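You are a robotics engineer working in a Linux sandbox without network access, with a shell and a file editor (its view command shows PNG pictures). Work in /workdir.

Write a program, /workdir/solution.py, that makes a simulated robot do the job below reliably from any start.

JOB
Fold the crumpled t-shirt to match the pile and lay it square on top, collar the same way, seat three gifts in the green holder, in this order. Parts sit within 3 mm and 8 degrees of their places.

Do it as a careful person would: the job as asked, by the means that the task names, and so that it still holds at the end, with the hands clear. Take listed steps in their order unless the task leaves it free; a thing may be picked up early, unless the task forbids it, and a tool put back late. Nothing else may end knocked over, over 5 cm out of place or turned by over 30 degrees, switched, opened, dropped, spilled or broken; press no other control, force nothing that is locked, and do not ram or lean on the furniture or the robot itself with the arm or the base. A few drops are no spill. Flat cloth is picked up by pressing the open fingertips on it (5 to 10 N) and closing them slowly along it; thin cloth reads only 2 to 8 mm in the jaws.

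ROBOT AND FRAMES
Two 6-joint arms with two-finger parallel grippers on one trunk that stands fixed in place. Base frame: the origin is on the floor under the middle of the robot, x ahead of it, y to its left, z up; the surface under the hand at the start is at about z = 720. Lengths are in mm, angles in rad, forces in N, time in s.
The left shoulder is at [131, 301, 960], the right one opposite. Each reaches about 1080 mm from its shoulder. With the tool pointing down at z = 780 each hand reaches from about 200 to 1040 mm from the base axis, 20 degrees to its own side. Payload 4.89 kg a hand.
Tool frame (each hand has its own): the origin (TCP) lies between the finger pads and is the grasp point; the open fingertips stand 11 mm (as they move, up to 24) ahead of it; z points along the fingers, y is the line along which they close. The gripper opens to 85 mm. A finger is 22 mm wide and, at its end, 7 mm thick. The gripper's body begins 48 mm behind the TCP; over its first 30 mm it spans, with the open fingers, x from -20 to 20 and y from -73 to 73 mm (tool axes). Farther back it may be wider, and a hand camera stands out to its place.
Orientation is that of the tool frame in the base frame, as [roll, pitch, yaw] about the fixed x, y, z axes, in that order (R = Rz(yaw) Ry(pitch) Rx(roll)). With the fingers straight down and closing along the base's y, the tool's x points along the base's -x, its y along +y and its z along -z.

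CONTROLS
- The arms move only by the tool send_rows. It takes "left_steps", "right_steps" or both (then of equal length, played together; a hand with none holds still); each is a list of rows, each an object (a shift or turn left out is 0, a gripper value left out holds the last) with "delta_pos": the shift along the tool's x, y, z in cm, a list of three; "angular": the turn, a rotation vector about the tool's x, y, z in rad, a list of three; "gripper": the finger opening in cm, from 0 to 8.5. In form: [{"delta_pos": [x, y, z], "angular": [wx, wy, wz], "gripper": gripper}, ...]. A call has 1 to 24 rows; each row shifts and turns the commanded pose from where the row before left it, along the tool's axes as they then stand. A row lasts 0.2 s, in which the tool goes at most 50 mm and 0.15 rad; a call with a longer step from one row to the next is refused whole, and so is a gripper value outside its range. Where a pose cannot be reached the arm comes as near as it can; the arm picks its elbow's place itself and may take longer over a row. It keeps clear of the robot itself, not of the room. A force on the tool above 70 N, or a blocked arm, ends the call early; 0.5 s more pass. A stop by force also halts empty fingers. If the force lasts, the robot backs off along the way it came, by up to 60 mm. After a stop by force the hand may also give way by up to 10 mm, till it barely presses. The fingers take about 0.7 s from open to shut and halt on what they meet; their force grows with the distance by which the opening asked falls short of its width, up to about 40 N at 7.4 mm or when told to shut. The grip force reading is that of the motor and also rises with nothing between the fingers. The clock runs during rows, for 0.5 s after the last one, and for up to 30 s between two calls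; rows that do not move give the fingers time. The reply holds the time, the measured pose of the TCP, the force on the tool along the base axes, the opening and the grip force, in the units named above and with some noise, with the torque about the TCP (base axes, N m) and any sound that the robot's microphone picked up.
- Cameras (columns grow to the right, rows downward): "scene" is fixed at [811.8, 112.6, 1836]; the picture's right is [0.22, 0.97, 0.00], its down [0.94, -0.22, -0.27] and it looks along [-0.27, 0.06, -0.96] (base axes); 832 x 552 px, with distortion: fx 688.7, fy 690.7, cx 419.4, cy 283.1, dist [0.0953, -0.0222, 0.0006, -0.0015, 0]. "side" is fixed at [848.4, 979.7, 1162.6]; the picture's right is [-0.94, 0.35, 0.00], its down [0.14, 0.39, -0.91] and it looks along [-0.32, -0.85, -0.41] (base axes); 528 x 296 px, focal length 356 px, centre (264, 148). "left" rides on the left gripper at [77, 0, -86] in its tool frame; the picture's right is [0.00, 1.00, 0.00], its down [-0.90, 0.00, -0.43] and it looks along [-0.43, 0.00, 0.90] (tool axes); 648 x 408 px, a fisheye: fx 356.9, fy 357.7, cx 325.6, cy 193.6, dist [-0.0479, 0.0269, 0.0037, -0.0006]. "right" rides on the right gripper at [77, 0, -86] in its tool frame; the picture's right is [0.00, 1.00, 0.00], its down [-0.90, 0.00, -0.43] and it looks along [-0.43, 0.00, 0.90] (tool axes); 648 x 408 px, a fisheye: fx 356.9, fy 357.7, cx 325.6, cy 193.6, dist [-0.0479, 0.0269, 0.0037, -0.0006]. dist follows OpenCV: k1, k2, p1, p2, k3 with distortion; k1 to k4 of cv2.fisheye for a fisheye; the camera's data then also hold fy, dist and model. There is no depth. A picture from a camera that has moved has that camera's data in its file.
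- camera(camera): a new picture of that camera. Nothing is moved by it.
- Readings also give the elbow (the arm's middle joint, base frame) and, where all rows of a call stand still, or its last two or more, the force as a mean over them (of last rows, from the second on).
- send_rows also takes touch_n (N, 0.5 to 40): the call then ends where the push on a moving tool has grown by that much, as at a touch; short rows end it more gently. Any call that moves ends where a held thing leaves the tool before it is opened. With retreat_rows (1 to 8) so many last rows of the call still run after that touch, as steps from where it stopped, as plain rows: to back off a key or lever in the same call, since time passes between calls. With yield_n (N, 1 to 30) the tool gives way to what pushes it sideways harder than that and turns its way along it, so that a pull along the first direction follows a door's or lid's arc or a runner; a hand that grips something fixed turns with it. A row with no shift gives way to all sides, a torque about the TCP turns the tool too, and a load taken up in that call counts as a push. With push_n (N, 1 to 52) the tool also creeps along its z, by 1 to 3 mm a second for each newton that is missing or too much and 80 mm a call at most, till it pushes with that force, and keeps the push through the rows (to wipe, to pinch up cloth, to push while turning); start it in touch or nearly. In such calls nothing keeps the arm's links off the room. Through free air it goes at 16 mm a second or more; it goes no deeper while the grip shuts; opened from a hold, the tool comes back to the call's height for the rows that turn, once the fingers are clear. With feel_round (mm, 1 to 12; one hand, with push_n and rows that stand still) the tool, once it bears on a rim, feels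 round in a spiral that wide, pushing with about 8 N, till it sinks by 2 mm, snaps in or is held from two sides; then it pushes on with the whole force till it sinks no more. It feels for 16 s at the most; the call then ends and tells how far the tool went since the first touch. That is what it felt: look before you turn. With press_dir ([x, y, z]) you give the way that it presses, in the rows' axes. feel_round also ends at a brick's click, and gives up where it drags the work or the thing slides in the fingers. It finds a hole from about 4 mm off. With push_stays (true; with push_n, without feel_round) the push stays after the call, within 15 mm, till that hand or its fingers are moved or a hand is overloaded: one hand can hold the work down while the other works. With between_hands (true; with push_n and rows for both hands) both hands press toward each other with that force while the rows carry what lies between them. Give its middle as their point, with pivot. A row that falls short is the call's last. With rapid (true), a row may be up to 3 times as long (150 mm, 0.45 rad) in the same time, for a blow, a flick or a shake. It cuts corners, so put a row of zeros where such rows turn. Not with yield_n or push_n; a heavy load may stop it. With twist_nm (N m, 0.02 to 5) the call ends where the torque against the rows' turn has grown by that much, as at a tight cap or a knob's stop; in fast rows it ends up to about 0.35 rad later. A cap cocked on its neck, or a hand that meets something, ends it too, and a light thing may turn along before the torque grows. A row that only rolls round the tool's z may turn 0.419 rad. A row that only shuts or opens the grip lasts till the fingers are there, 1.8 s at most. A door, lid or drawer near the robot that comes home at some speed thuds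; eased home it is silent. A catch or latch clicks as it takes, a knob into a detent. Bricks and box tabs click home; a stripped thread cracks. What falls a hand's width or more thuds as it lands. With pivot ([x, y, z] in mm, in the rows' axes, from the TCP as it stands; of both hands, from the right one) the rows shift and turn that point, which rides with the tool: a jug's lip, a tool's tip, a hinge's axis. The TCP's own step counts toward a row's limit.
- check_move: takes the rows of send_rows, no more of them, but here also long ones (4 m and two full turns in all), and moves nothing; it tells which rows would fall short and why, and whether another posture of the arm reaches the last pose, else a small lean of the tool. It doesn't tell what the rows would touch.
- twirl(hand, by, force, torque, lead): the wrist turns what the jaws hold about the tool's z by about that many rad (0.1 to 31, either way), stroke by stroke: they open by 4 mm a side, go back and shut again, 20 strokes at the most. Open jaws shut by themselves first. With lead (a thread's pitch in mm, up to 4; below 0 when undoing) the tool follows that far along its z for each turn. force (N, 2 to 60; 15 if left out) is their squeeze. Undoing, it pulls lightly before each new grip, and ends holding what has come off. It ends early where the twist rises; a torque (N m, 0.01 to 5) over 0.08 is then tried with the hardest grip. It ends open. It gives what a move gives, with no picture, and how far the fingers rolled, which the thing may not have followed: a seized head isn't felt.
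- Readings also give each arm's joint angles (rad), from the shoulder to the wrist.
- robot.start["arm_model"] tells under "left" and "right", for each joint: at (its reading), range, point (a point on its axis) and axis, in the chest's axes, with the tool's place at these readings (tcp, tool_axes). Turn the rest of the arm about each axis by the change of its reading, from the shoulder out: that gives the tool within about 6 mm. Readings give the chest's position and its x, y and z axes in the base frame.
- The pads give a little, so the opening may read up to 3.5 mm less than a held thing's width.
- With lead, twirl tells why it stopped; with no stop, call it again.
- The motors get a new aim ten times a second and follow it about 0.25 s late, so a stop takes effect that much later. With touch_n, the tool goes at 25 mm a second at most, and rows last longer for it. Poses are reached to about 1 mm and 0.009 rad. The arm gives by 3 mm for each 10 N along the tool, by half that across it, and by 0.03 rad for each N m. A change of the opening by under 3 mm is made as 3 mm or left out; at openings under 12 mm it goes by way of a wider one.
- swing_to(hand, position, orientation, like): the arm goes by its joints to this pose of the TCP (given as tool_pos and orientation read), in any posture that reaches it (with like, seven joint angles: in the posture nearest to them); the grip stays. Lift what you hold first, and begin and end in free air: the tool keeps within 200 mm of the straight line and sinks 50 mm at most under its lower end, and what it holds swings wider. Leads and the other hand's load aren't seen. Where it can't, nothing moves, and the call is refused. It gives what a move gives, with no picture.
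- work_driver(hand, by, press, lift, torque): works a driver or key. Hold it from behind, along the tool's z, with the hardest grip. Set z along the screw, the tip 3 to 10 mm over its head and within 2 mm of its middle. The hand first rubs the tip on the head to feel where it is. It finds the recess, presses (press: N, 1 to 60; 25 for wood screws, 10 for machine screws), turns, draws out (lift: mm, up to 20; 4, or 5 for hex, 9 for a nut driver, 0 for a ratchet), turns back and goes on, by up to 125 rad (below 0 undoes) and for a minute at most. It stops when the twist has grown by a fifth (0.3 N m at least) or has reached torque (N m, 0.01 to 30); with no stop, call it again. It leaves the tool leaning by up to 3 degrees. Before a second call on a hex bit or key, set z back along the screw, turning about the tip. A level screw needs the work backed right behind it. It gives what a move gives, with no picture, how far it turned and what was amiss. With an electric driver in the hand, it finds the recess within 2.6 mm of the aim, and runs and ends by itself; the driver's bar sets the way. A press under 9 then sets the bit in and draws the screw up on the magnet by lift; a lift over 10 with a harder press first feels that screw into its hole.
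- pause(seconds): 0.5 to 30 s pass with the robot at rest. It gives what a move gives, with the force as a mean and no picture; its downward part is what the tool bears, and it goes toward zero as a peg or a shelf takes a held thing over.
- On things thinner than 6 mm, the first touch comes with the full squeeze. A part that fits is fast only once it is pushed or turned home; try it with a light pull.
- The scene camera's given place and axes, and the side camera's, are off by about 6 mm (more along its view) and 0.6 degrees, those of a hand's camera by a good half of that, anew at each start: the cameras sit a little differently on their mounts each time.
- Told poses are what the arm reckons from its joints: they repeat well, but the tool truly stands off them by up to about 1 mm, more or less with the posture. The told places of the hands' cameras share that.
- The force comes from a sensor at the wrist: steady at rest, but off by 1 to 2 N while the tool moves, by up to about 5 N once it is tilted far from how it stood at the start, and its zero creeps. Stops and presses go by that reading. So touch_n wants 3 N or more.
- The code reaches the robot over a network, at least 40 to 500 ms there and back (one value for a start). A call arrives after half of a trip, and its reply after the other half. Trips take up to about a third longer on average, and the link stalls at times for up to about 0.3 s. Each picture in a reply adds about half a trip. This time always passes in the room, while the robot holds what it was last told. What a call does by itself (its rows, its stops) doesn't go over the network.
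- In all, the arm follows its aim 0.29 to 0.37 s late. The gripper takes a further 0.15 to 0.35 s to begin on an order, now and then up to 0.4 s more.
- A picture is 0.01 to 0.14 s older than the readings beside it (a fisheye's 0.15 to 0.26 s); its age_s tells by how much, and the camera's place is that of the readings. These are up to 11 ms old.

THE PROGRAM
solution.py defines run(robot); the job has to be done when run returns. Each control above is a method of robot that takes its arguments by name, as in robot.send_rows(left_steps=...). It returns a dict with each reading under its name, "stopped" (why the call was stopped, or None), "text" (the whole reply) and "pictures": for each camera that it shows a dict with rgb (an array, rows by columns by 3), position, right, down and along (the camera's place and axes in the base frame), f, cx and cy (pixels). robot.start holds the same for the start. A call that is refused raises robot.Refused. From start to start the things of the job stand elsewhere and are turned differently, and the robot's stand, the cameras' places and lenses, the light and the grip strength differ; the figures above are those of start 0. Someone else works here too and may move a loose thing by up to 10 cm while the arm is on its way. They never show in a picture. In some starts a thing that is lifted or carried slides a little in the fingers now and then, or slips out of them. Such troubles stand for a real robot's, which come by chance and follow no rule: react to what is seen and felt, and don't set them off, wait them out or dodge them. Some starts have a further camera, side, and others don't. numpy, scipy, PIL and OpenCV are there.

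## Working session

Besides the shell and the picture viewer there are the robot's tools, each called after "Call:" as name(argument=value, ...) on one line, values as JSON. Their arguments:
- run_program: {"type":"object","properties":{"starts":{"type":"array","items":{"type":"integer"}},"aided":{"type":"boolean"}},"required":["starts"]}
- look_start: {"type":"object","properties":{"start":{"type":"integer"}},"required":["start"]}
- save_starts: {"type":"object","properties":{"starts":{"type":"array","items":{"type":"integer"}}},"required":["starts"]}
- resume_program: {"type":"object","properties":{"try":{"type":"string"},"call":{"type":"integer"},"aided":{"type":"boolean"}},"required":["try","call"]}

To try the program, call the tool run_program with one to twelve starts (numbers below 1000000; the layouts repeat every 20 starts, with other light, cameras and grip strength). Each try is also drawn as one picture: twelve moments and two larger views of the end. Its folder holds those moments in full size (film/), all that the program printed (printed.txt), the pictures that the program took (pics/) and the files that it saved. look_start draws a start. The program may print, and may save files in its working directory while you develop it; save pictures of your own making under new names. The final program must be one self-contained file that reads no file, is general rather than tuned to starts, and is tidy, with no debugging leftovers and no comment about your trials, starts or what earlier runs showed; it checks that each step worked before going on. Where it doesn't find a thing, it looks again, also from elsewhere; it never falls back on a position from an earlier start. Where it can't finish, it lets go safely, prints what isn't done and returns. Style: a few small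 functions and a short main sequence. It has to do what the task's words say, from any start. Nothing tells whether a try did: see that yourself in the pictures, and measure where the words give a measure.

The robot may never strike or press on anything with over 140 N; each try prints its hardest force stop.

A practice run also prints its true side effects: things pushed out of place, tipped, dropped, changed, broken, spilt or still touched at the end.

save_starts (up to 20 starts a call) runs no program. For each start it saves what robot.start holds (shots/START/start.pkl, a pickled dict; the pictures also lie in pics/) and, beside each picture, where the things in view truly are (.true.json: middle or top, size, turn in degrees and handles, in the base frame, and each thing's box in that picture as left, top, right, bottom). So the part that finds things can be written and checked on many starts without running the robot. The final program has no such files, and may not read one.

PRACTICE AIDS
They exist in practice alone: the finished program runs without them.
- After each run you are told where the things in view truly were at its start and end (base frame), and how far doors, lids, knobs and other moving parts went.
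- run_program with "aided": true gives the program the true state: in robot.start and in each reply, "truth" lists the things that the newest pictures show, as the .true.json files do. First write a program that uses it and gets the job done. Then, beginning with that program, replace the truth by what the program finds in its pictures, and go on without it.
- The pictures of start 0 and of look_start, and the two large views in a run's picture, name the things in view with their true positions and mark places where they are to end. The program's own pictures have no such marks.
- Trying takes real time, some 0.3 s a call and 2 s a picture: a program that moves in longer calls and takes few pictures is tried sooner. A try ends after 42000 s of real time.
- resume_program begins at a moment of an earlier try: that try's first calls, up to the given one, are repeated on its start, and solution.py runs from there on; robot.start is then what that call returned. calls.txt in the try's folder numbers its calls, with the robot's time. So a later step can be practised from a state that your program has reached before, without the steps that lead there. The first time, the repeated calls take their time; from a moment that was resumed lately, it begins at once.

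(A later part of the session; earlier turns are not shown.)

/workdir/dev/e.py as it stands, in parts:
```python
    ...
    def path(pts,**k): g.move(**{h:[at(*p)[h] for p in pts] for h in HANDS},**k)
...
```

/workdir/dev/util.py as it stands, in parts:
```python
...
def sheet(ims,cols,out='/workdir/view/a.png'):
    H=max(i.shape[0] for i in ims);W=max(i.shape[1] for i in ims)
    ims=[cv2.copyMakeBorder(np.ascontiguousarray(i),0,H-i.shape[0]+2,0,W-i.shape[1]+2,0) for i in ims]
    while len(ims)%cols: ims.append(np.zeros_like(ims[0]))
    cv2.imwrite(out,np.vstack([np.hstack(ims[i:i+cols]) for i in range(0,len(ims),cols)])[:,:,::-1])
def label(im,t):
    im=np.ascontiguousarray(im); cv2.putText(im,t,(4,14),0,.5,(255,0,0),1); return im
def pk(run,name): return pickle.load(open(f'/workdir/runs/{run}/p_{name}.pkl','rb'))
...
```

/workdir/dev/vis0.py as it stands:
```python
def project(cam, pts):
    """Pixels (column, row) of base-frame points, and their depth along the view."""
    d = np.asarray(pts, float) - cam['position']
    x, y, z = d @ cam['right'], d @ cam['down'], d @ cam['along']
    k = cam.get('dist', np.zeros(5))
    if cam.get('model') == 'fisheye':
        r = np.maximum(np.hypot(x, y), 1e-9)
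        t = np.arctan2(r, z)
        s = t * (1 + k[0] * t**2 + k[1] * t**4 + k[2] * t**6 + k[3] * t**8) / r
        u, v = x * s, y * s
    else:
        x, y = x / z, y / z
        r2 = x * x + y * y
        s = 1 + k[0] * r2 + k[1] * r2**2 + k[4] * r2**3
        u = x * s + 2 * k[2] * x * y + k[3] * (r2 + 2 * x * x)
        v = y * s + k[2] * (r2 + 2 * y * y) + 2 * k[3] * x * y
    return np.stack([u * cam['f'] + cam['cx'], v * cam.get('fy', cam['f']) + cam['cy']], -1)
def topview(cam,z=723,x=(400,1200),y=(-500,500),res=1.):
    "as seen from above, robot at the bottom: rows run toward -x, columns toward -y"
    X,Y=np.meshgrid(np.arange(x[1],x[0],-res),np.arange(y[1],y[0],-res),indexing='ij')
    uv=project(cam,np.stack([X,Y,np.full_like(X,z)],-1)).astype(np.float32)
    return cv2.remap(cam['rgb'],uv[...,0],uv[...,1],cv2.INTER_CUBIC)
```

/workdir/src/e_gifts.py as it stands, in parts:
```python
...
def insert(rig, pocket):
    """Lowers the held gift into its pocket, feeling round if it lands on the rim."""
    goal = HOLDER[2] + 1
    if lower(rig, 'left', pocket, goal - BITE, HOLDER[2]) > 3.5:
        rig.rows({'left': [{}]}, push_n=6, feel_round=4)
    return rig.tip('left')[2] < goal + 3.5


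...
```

View /workdir/view/a.png

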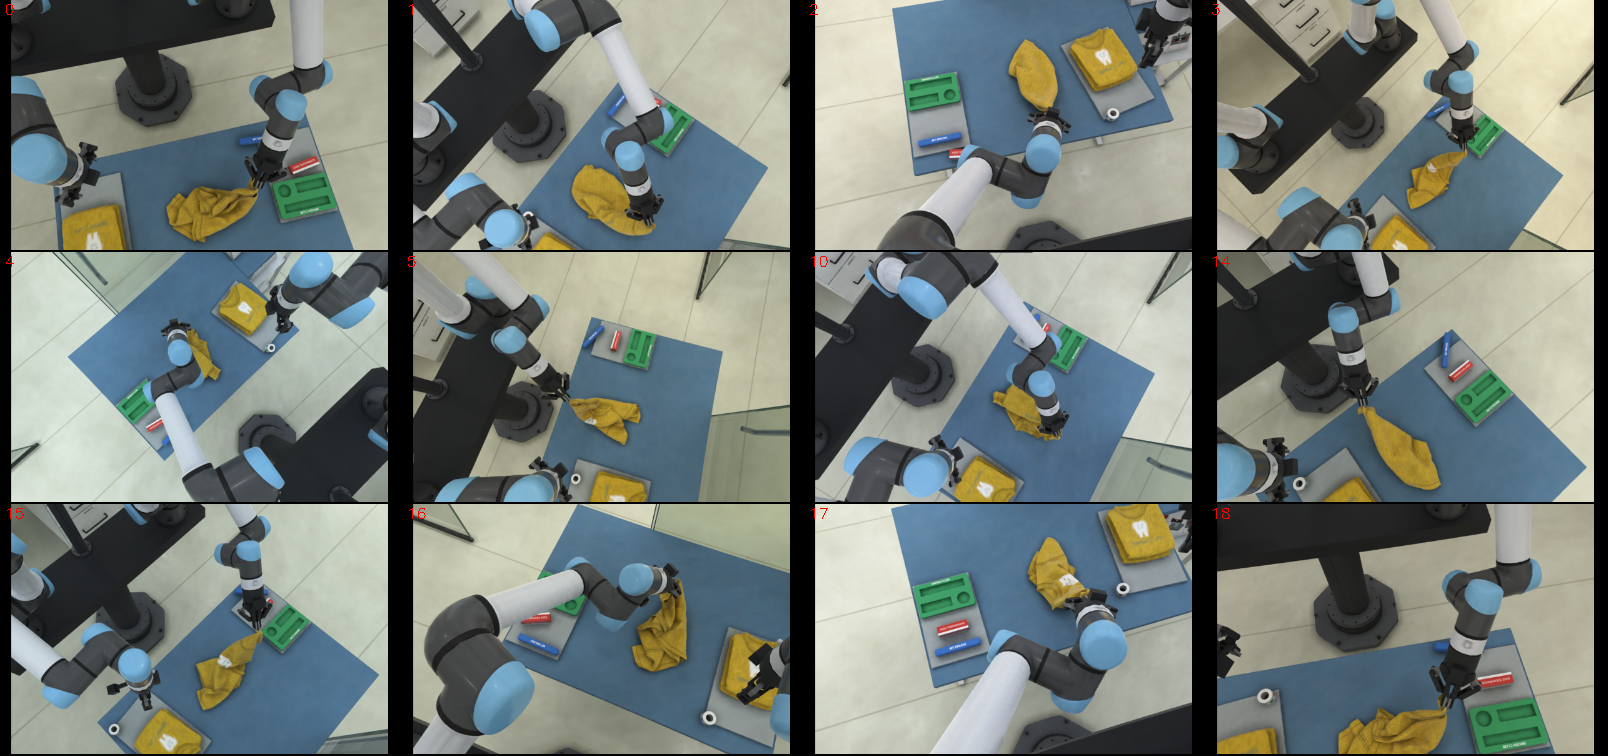

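```bash
cd /workdir; for r in 005_start1 005_start10 006_start3 006_start5 006_start1; do echo $r; head -3 runs/$r/log.txt | cut -c1-200; tail -2 runs/$r/log.txt | cut -c1-200;  tail -1 runs/$r/calls.txt; done; sed -n 1,200p runs/006_start3/log.txt | cut -c1-260
```

```text
005_start1
layout 1 Fri Jan  1 03:38:59 2027
#1 send T7 c2.9  L[605 21 750] F[0 0 0] w25.6 R[456 -514 1020] F[1 -1 1] w85.1 | 606 -117 723 | 661 -88 722 | 690 -156 721 | 613 21 721 | n 702 -59 722 o0.22 top785
#2 send T45 c5.0  L[606 22 746] F[0 -1 6] w1.6 | 606 -117 723 | 661 -88 722 | 690 -156 721 | 614 18 720 | n 703 -59 722 o0.22 top785
#27 came T448 c  | 877 6 722 | 837 -306 729 | 559 -341 733 | 564 131 732 | n 657 -108 726 o0.75 top744
#28 came T449 c  | 877 6 722 | 837 -306 729 | 559 -341 733 | 564 131 732 | n 657 -108 726 o0.75 top744
28 32.2 s camera
005_start10
layout 10 Fri Jan  1 03:39:03 2027
#1 send T11 c3.1  L[655 221 750] F[-0 0 -0] w26.0 R[506 -315 1020] F[1 1 0] w85.2 | 656 82 723 | 711 111 722 | 740 44 721 | 663 220 721 | n 753 141 722 o0.22 top785
#2 send T58 c5.4  L[655 221 746] F[-1 -1 8] w1.6 | 656 82 723 | 711 112 722 | 740 44 721 | 664 218 720 | n 753 141 722 o0.22 top785
#27 came T467 c  | 926 193 721 | 873 -120 729 | 595 -108 731 | 604 293 727 | n 735 94 726 o0.67 top774
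#28 came T468 c  | 926 193 721 | 873 -120 729 | 595 -108 731 | 604 293 727 | n 735 94 726 o0.67 top774
28 34.6 s camera
006_start3
layout 3 Fri Jan  1 04:03:17 2027
0 C 1
#1 send T2 c2.2  L[450 520 1000] F[0 -0 0] w85.3 R[735 -325 1049] F[-0 0 0] w85.3 | 656 -17 723 | 711 12 722 | 740 -56 721 | 663 121 721 | n 752 41 722 o0.22 top785
{'yellow t-shirt': {'name': 'yellow t-shirt', 'centre': [776.0, -275.0, 784.0], 'corners': [[682.0, -344.0, 784.0], [909.0, -349.0, 784.0], [873.0, -181.0, 756.0], [684.0, -206.0, 791.0]], 'top_z': 81
Fri Jan  1 04:50:01 2027
66 155.5 s camera
006_start5
layout 5 Fri Jan  1 04:02:23 2027
0 B 2
#1 send T2 c1.8  L[450 520 1000] F[-1 0 -0] w85.3 R[685 -224 1050] F[1 1 0] w85.3 | 606 83 723 | 661 112 722 | 690 44 721 | 613 221 721 | n 702 141 722 o0.22 top785
{'yellow t-shirt': {'name': 'yellow t-shirt', 'centre': [791.0, -220.0, 781.0], 'corners': [[901.0, -331.0, 762.0], [853.0, -96.0, 728.0], [718.0, -98.0, 773.0], [698.0, -316.0, 791.0]], 'top_z': 812.
Fri Jan  1 04:48:19 2027
80 147.8 s camera
006_start1
layout 1 Fri Jan  1 04:03:07 2027
0 A 1
#1 send T2 c2.1  L[450 519 1000] F[0 0 0] w85.1 R[686 -424 1049] F[0 0 -0] w85.1 | 606 -117 723 | 661 -88 722 | 690 -156 721 | 613 21 721 | n 702 -59 722 o0.22 top785
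#15 send T518 c23.6  L[602 59 1452] F[0 0 -1] w84.8 R[581 -57 1049] F[1 -2 1] w85.1 | 613 -29 803 | 606 -46 722 | 614 -86 1062 | 741 1 721 | n 691 -89 851 o0.16 top1066
#16 came T521 c  | 613 -28 803 | 606 -46 722 | 614 -86 1062 | 741 1 721 | n 689 -89 851 o0.16 top1066
16 23.7 s camera
layout 3 Fri Jan  1 04:03:17 2027
0 C 1
#1 send T2 c2.2  L[450 520 1000] F[0 -0 0] w85.3 R[735 -325 1049] F[-0 0 0] w85.3 | 656 -17 723 | 711 12 722 | 740 -56 721 | 663 121 721 | n 752 41 722 o0.22 top785
#2 came T3 c  | 656 -17 723 | 711 12 722 | 740 -56 721 | 663 121 721 | n 752 41 722 o0.22 top785
#3 send T17 c6.5  L[654 121 749] F[0 0 1] w26.0 R[506 -404 1021] F[-1 2 -1] w60.5 | 656 -17 723 | 711 12 722 | 740 -56 721 | 663 121 721 | n 752 41 722 o0.22 top785
#4 send T104 c9.2  L[654 121 746] F[-1 1 6] w1.7 | 656 -17 723 | 711 12 722 | 740 -56 721 | 663 117 720 | n 753 41 722 o0.22 top785
#5 send T242 c14.0  L[598 22 1438] F[-0 -0 -1] w1.7 R[690 -310 980] F[-1 1 -1] w60.5 | 643 -15 1076 | 579 45 925 | 690 -8 962 | 618 6 1423 | n 625 60 1191 o0.15 top1437
#6 came T252 c  | 644 -25 1076 | 586 19 922 | 692 -16 962 | 618 6 1423 | n 622 53 1189 o0.14 top1436
#7 send T298 c17.1  R[723 -100 979] F[-1 0 -1] w60.5 | 645 -22 1075 | 588 23 923 | 692 -14 962 | 618 6 1423 | n 624 55 1190 o0.14 top1436
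#8 came T307 c  | 646 -23 1075 | 588 24 922 | 692 -14 962 | 618 6 1423 | n 623 55 1190 o0.14 top1436
#9 send T347 c19.8  R[694 -22 977] F[-1 0 -1] w60.5 | 639 -17 1074 | 581 23 923 | 692 11 961 | 618 6 1423 | n 617 57 1190 o0.13 top1436
#10 send T400 c22.1  R[694 -22 977] F[-1 1 -1] w3.1 | 648 -4 1075 | 581 20 922 | 688 9 961 | 618 6 1423 | n 612 57 1190 o0.12 top1436
#11 send T535 c26.3  L[843 215 1144] F[0 0 0] w1.7 R[842 -190 1139] F[-1 0 -1] w3.1 | 851 116 769 | 855 -179 808 | 853 -203 1108 | 848 201 1116 | n 846 4 981 o0.19 top1138
#12 send T682 c30.6  L[528 168 770] F[0 0 1] w1.7 R[530 -134 769] F[0 -1 1] w3.1 | 861 124 722 | 823 -178 731 | 538 -150 741 | 529 155 740 | n 661 6 726 o0.62 top773
#13 send T746 c32.6  L[528 168 770] F[0 0 1] w35.7 R[530 -134 769] F[0 -0 0] w35.9 | 861 124 722 | 822 -178 731 | 525 -155 738 | 543 157 742 | n 661 6 726 o0.63 top773
#14 send T792 c34.5  L[528 168 840] F[1 -0 -0] w35.7 R[529 -134 838] F[0 -0 -0] w36.3 | 861 124 722 | 822 -178 731 | 520 -179 733 | 534 171 733 | n 661 6 726 o0.65 top772
#15 send T793 c37.1  L[715 75 1119] F[0 0 1] w84.8 R[449 -520 1000] F[-0 0 0] w85.3 | 861 124 722 | 822 -178 731 | 520 -179 733 | 534 171 733 | n 661 6 726 o0.65 top772
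#16 came T795 c  | 861 124 722 | 822 -178 731 | 520 -179 733 | 534 171 733 | n 661 6 726 o0.65 top772
#17 send T797 c41.0  L[847 117 775] F[1 -0 0] w32.3 R[810 -166 776] F[0 0 1] w31.9 | 861 124 722 | 822 -178 731 | 520 -179 733 | 534 171 733 | n 661 6 726 o0.65 top772
#18 send T814 c42.9  L[846 116 748] F[1 -1 1] w32.3 R[809 -167 752] F[-3 -0 13] w32.3 | 867 125 722 | 823 -182 729 | 520 -179 733 | 534 171 733 | n 661 6 726 o0.66 top772
#19 send T850 c44.7  L[844 100 747] F[1 2 4] w2.3 R[811 -151 749] F[-0 -0 0] w2.7 | 863 108 725 | 824 -166 725 | 525 -185 732 | 537 176 733 | n 661 6 726 o0.63 top771
#20 send T961 c48.9  L[485 152 1193] F[0 -1 0] w2.3 R[483 -119 1192] F[0 1 -0] w2.3 | 507 156 1167 | 496 -127 1159 | 478 -136 843 | 458 162 865 | n 428 31 786 o0.22 top1181
#21 came T976 c  | 507 156 1167 | 497 -127 1159 | 516 -141 847 | 497 173 867 | n 482 28 785 o0.17 top1181
#22 came T998 c  | 507 156 1167 | 497 -127 1159 | 483 -136 843 | 469 169 865 | n 445 30 784 o0.2 top1181
#23 send T1150 c55.0  L[900 152 751] F[-0 0 0] w2.3 R[902 -117 755] F[-0 0 1] w2.3 | 919 158 730 | 916 -129 727 | 618 -149 721 | 621 170 726 | n 498 17 722 o0.92 top751
#24 send T1208 c57.0  L[900 152 751] F[0 0 0] w36.3 R[902 -117 755] F[-0 0 1] w36.3 | 920 160 733 | 917 -145 722 | 618 -149 721 | 621 170 726 | n 498 16 722 o0.94 top751
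#25 send T1236 c59.0  L[900 152 821] F[-0 -1 -1] w36.3 R[902 -117 824] F[0 -0 0] w36.8 | 920 160 733 | 918 -144 725 | 618 -149 721 | 621 170 726 | n 498 17 722 o0.94 top751
#26 send T1239 c62.1  L[716 76 1121] F[1 -0 0] w84.8 R[450 -520 1001] F[0 0 0] w85.3 | 920 160 733 | 918 -144 725 | 618 -149 721 | 621 170 726 | n 498 17 722 o0.94 top751
#27 came T1241 c  | 920 160 733 | 918 -144 725 | 618 -149 721 | 621 170 726 | n 498 17 722 o0.94 top751
#28 send T1245 c66.5  L[900 151 774] F[1 -0 1] w32.3 R[626 160 775] F[0 -0 0] w31.5 | 920 160 733 | 918 -144 725 | 618 -149 721 | 621 170 726 | n 498 17 722 o0.94 top751
#29 send T1274 c68.4  L[900 150 748] F[1 -1 1] w32.3 R[627 159 748] F[-0 0 3] w31.5 | 920 159 733 | 918 -144 725 | 618 -149 721 | 621 170 721 | n 498 17 722 o0.94 top751
#30 send T1381 c70.9  L[900 134 747] F[0 1 2] w2.3 R[628 144 748] F[0 1 5] w4.4 | 919 135 730 | 918 -143 726 | 618 -149 721 | 623 143 720 | n 500 19 722 o0.88 top751
#31 send T1524 c73.8  L[896 59 756] F[-0 0 0] w2.3 R[626 52 754] F[-0 0 3] w4.4 | 917 59 742 | 917 -143 727 | 618 -149 721 | 622 52 726 | n 502 20 722 o0.7 top773
#32 send T1604 c75.8  L[896 59 756] F[0 -0 0] w36.3 R[626 52 753] F[-0 -0 2] w36.3 | 919 66 740 | 912 -141 727 | 618 -148 721 | 621 66 725 | n 501 28 722 o0.71 top760
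#33 send T1653 c77.8  L[896 41 826] F[0 -0 0] w36.3 R[626 34 823] F[-0 0 -0] w36.3 | 922 43 735 | 912 -142 727 | 618 -148 721 | 622 59 729 | n 501 28 722 o0.7 top754
#34 send T1655 c81.0  L[450 519 1001] F[1 -0 0] w36.3 R[449 -519 1001] F[-0 0 -0] w36.3 | 922 43 735 | 912 -142 727 | 618 -148 721 | 622 59 729 | n 501 28 722 o0.7 top754
#35 send T1659 c84.7  L[714 77 1122] F[-0 0 0] w85.3 R[450 -520 1000] F[-0 -0 -1] w85.3 | 922 43 735 | 912 -142 727 | 618 -148 721 | 622 59 729 | n 501 28 722 o0.7 top754
#36 came T1660 c  | 922 43 735 | 912 -142 727 | 618 -148 721 | 622 59 729 | n 501 28 722 o0.7 top754
#37 send T1666 c88.7  L[623 -138 776] F[0 -1 0] w31.9 R[892 -132 775] F[-0 -0 1] w32.3 | 922 43 735 | 912 -142 727 | 618 -148 721 | 622 59 729 | n 501 28 722 o0.7 top754
#38 send T1694 c90.7  L[625 -138 748] F[-0 0 5] w31.9 R[892 -132 748] F[0 -0 0] w32.3 | 922 43 735 | 912 -144 723 | 617 -149 721 | 622 59 729 | n 501 28 722 o0.7 top754
#39 send T1762 c93.3  L[626 -123 749] F[0 -1 8] w5.7 R[892 -116 747] F[-0 -0 2] w3.1 | 925 37 735 | 911 -118 731 | 617 -125 720 | 623 59 729 | n 501 28 722 o0.67 top754
#40 send T1864 c96.3  L[625 -33 754] F[-1 0 5] w5.7 R[890 -45 757] F[-1 -0 1] w3.1 | 925 37 735 | 911 -46 744 | 614 -38 724 | 623 59 729 | n 501 27 722 o0.5 top771
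#41 send T1978 c100.1  L[625 -33 755] F[0 0 1] w36.3 R[890 -45 757] F[-0 -0 0] w35.9 | 923 36 735 | 913 -53 742 | 614 -46 726 | 623 53 729 | n 502 19 722 o0.5 top770
#42 send T2021 c102.1  L[625 -15 822] F[1 -0 0] w36.3 R[890 -27 827] F[-0 -0 -0] w35.9 | 923 36 735 | 915 -21 738 | 614 -41 729 | 623 53 729 | n 501 20 722 o0.49 top774
#43 send T2031 c105.2  L[448 518 1002] F[0 0 0] w36.3 R[450 -520 1001] F[-0 0 -0] w35.9 | 923 36 735 | 915 -21 738 | 614 -41 729 | 623 53 729 | n 501 20 722 o0.49 top774
#44 send T2033 c108.1  L[715 75 1118] F[1 0 0] w85.3 R[450 -520 1001] F[0 0 -0] w85.3 | 923 36 735 | 915 -21 738 | 614 -41 729 | 623 53 729 | n 501 20 722 o0.49 top774
#45 came T2035 c  | 923 36 735 | 915 -21 738 | 614 -41 729 | 623 53 729 | n 501 20 722 o0.49 top774
strip 483.4 917.7 -72.0 107.5 -0.9
#46 send T2038 c112.3  L[902 84 778] F[-0 -0 1] w35.9 R[898 -75 779] F[0 -0 1] w36.3 | 923 36 735 | 915 -21 738 | 614 -41 729 | 623 53 729 | n 501 20 722 o0.49 top774
#47 send T2052 c114.3  L[902 84 750] F[0 0 0] w35.9 R[899 -76 751] F[-0 -0 1] w36.3 | 922 36 736 | 915 -21 738 | 614 -41 729 | 623 53 729 | n 501 20 722 o0.49 top774
#48 send T2091 c116.0  L[901 66 751] F[0 1 3] w2.7 R[900 -58 750] F[0 -1 0] w2.1 | 922 31 731 | 913 -14 740 | 614 -41 729 | 623 54 729 | n 501 20 722 o0.47 top774
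#49 send T2215 c120.6  L[528 73 765] F[1 -1 2] w2.7 R[526 -52 766] F[-0 -1 1] w2.1 | 556 56 751 | 521 -10 776 | 606 -34 729 | 609 58 728 | n 494 15 722 o0.2 top778
#50 send T2282 c122.5  L[529 75 767] F[0 9 5] w39.9 R[525 -56 764] F[-0 -10 -3] w39.7 | 556 41 756 | 508 -7 775 | 607 -34 729 | 609 55 729 | n 496 8 723 o0.2 top780
#51 send T2333 c124.5  L[503 74 836] F[-1 12 4] w39.7 R[500 -56 834] F[0 -13 -3] w39.7 | 544 39 764 | 470 3 735 | 607 -34 729 | 609 55 729 | n 494 11 722 o0.21 top776
#52 send T2348 c127.3  L[716 66 1118] F[1 0 1] w85.3 R[449 -514 1010] F[-0 -0 -0] w85.3 | 544 39 764 | 471 2 735 | 607 -34 729 | 609 55 729 | n 494 11 722 o0.21 top776
#53 came T2349 c  | 544 39 764 | 471 2 735 | 607 -34 729 | 609 55 729 | n 494 11 722 o0.21 top776
packet 447.9 660.2 -160.6 16.9 7.5
#54 send T2359 c131.2  L[641 89 782] F[0 -1 1] w42.0 R[657 -64 779] F[0 0 0] w41.6 | 544 39 764 | 471 2 735 | 607 -34 729 | 609 55 729 | n 494 11 722 o0.21 top776
#55 send T2404 c133.2  L[639 89 755] F[1 -1 3] w42.0 R[659 -66 755] F[-1 0 3] w42.0 | 546 37 764 | 471 -1 733 | 607 -35 728 | 609 54 726 | n 495 10 722 o0.22 top777
#56 send T2477 c135.0  L[642 72 755] F[-1 11 5] w4.8 R[657 -48 754] F[1 -12 3] w2.1 | 545 35 765 | 471 -4 729 | 607 -34 728 | 608 52 729 | n 495 9 722 o0.22 top778
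#57 send T2614 c140.4  L[901 -226 1034] F[-0 -0 -2] w4.4 R[909 -342 1050] F[-1 1 1] w2.1 | 905 -217 806 | 895 -366 843 | 904 -357 915 | 930 -248 969 | n 959 -250 846 o0.14 top1040
#58 came T2623 c  | 908 -217 806 | 901 -366 844 | 900 -357 912 | 930 -249 969 | n 962 -251 846 o0.13 top1040
#59 came T2635 c  | 907 -218 806 | 900 -366 844 | 900 -357 912 | 930 -249 969 | n 961 -251 846 o0.13 top1040
#60 came T2648 c  | 907 -218 806 | 899 -366 843 | 900 -357 912 | 930 -249 969 | n 962 -251 846 o0.13 top1040
#61 send T2734 c146.9  L[708 -225 810] F[2 -1 3] w4.4 R[708 -346 810] F[0 -0 0] w2.1 | 872 -181 759 | 854 -336 774 | 822 -342 787 | 744 -224 782 | n 884 -224 774 o0.28 top818
#62 send T2779 c149.3  L[708 -223 809] F[0 6 0] w49.6 R[708 -348 809] F[0 -7 0] w50.0 | 873 -180 757 | 855 -336 774 | 823 -341 787 | 745 -224 787 | n 884 -222 772 o0.28 top819
#63 send T2799 c151.2  L[683 -223 879] F[2 7 0] w49.6 R[684 -348 879] F[-1 -8 -1] w50.0 | 873 -181 756 | 855 -336 774 | 823 -341 787 | 744 -223 788 | n 884 -222 772 o0.29 top816
#64 send T2801 c154.4  L[446 515 1013] F[1 -1 1] w85.3 R[812 -284 999] F[-0 -1 0] w84.8 | 873 -181 756 | 855 -336 774 | 823 -341 787 | 744 -223 788 | n 884 -222 772 o0.29 top816
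#65 came T2802 c  | 873 -181 756 | 855 -336 774 | 823 -341 787 | 744 -223 788 | n 884 -222 772 o0.29 top816
#66 came T2803 c  | 873 -181 756 | 855 -336 774 | 823 -341 787 | 744 -223 788 | n 884 -222 772 o0.29 top816
{'yellow t-shirt': {'name': 'yellow t-shirt', 'centre': [776.0, -275.0, 784.0], 'corners': [[682.0, -344.0, 784.0], [909.0, -349.0, 784.0], [873.0, -181.0, 756.0], [684.0, -206.0, 791.0]], 'top_z': 816.0, 'own_corners': [[873.0, -181.0, 756.0], [855.0, -336.0,
Fri Jan  1 04:50:01 2027
```

```bash
cd /workdir; cat > /tmp/v.py <<'E'
import sys; sys.path.insert(0,'/workdir/dev')
from util import *
ims=[]
for s in (0,5,9,12,16,3):
    for n in ('s4','t0','z0'):
        try: cam,sh,_=pk(f'006_start{s}',n)
        except Exception as e: ims.append(np.zeros((10,10,3),np.uint8)); continue
        im=cam['rgb']; ims.append(label(cv2.resize(im,(500,315)),f'{s} {n}'))
sheet(ims[:9],3)
E
python /tmp/v.py; python dev/lay.py; cat dev/kin.py
```

```text
0 555.0 106.0 brush [43, 198] paste [168, 345] roll [35, -426] pile [264, -342, 1.0] [819.0, -236.0]
1 455.0 -94.0 brush [39, 263] paste [133, 391] roll [34, -248] pile None None
2 505.0 -45.0 brush [75, 292] paste [8, 242] roll [35, -249] pile [260, -283, 13.0] [765.0, -328.0]
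3 505.0 6.0 brush [15, 245] paste [140, 316] roll [98, -359] pile [308, -298, 2.0] [813.0, -292.0]
4 555.0 6.0 brush [40, 270] paste [129, 323] roll [15, -285] pile [251, -328, 10.0] [806.0, -322.0]
5 455.0 106.0 brush [21, 285] paste [140, 316] roll [147, -300] pile [346, -332, 2.0] [801.0, -226.0]
6 555.0 5.0 brush [51, 436] paste [140, 317] roll [115, -384] pile [292, -263, 18.0] [847.0, -258.0]
7 555.0 -45.0 brush [48, 298] paste [140, 317] roll [80, -242] pile None None
8 555.0 -45.0 brush [18, 262] paste [110, 323] roll [50, -262] pile None None
9 505.0 -45.0 brush [53, 411] paste [163, 360] roll [93, -248] pile [284, -279, 3.0] [789.0, -324.0]
10 505.0 105.0 brush [75, 292] paste [140, 317] roll [45, -425] pile None None
11 555.0 -95.0 brush [7, 314] paste [140, 317] roll [-2, -257] pile [233, -350, 1.0] [788.0, -445.0]
12 555.0 106.0 brush [50, 236] paste [140, 316] roll [34, -254] pile [241, -335, 5.0] [796.0, -229.0]
13 555.0 5.0 brush [28, 269] paste [153, 336] roll [78, -425] pile [246, -286, 20.0] [801.0, -281.0]
14 505.0 105.0 brush [36, 320] paste [140, 317] roll [91, -328] pile [301, -262, -1.0] [806.0, -157.0]
15 555.0 5.0 brush [47, 335] paste [140, 317] roll [53, -432] pile [248, -322, 8.0] [803.0, -317.0]
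16 455.0 -95.0 brush [59, 273] paste [141, 347] roll [47, -254] pile [258, -350, 2.0] [713.0, -445.0]
17 455.0 -95.0 brush [75, 292] paste [140, 317] roll [108, -220] pile None None
18 555.0 55.0 brush [19, 218] paste [140, 317] roll [66, -280] pile [272, -339, 7.0] [827.0, -284.0]
19 555.0 -95.0 brush [41, 323] paste [140, 317] roll [87, -285] pile None None
import numpy as np,pickle
from scipy.spatial.transform import Rotation as Rot
S=pickle.load(open('/workdir/shots/0/start.pkl','rb'))
M=S['arm_model']; CH=np.array([0,0,960.])
def fk(h,q):
    m=M[h]; R=np.eye(3); t=np.zeros(3); pts=[];ax=[]
    for i in range(7):
        a=np.array(m['axis'][i]);p=np.array(m['point'][i])
        pts.append(R@p+t+CH); ax.append(R@a)
        if i==2: continue
        Ri=Rot.from_rotvec(a/np.linalg.norm(a)*(q[i]-m['at'][i])).as_matrix()
        t=R@(p-Ri@p)+t; R=R@Ri
    return R@np.array(m['tcp'])+t+CH, R@np.array(m['tool_axes']).T, np.array(pts),np.array(ax)
def ik(h,p,Q,q0=None,it=60):
    q=np.array(M[h]['at'] if q0 is None else q0,float); lim=np.array(M[h]['range'])
    for _ in range(it):
        t,R,pts,ax=fk(h,q)
        e=np.r_[np.array(p)-t,300*Rot.from_matrix(Q@R.T).as_rotvec()]
        if np.linalg.norm(e)<.2: break
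        J=np.vstack([np.cross(ax,t-pts).T,300*ax.T])
        d=J.T@np.linalg.solve(J@J.T+100*np.eye(6),e)
        d*=min(1,.3/np.abs(d).max()); q=np.clip(q+d,lim[:,0],lim[:,1])
    return q,np.linalg.norm(e)
if __name__=='__main__':
    exec(open('/workdir/dev/lib0.py').read())
    def zmax(h,x,y,Q):
        q=None;best=0
        for z in range(800,1900,20):
            q,e=ik(h,[x,y,z],Q,q)
            if e<2 and q[3]>.25: best=z
            elif best: break
        return best
    for tilt in (0,30,60,90):
        print('tilt',tilt)
        for x in (450,600,750,900,1000,1100,1200):
            print(x,[zmax('left',x,y,down(np.degrees(np.arctan2(y-420,x-60)),tilt)) for y in (-300,-100,100,300,500)])
```

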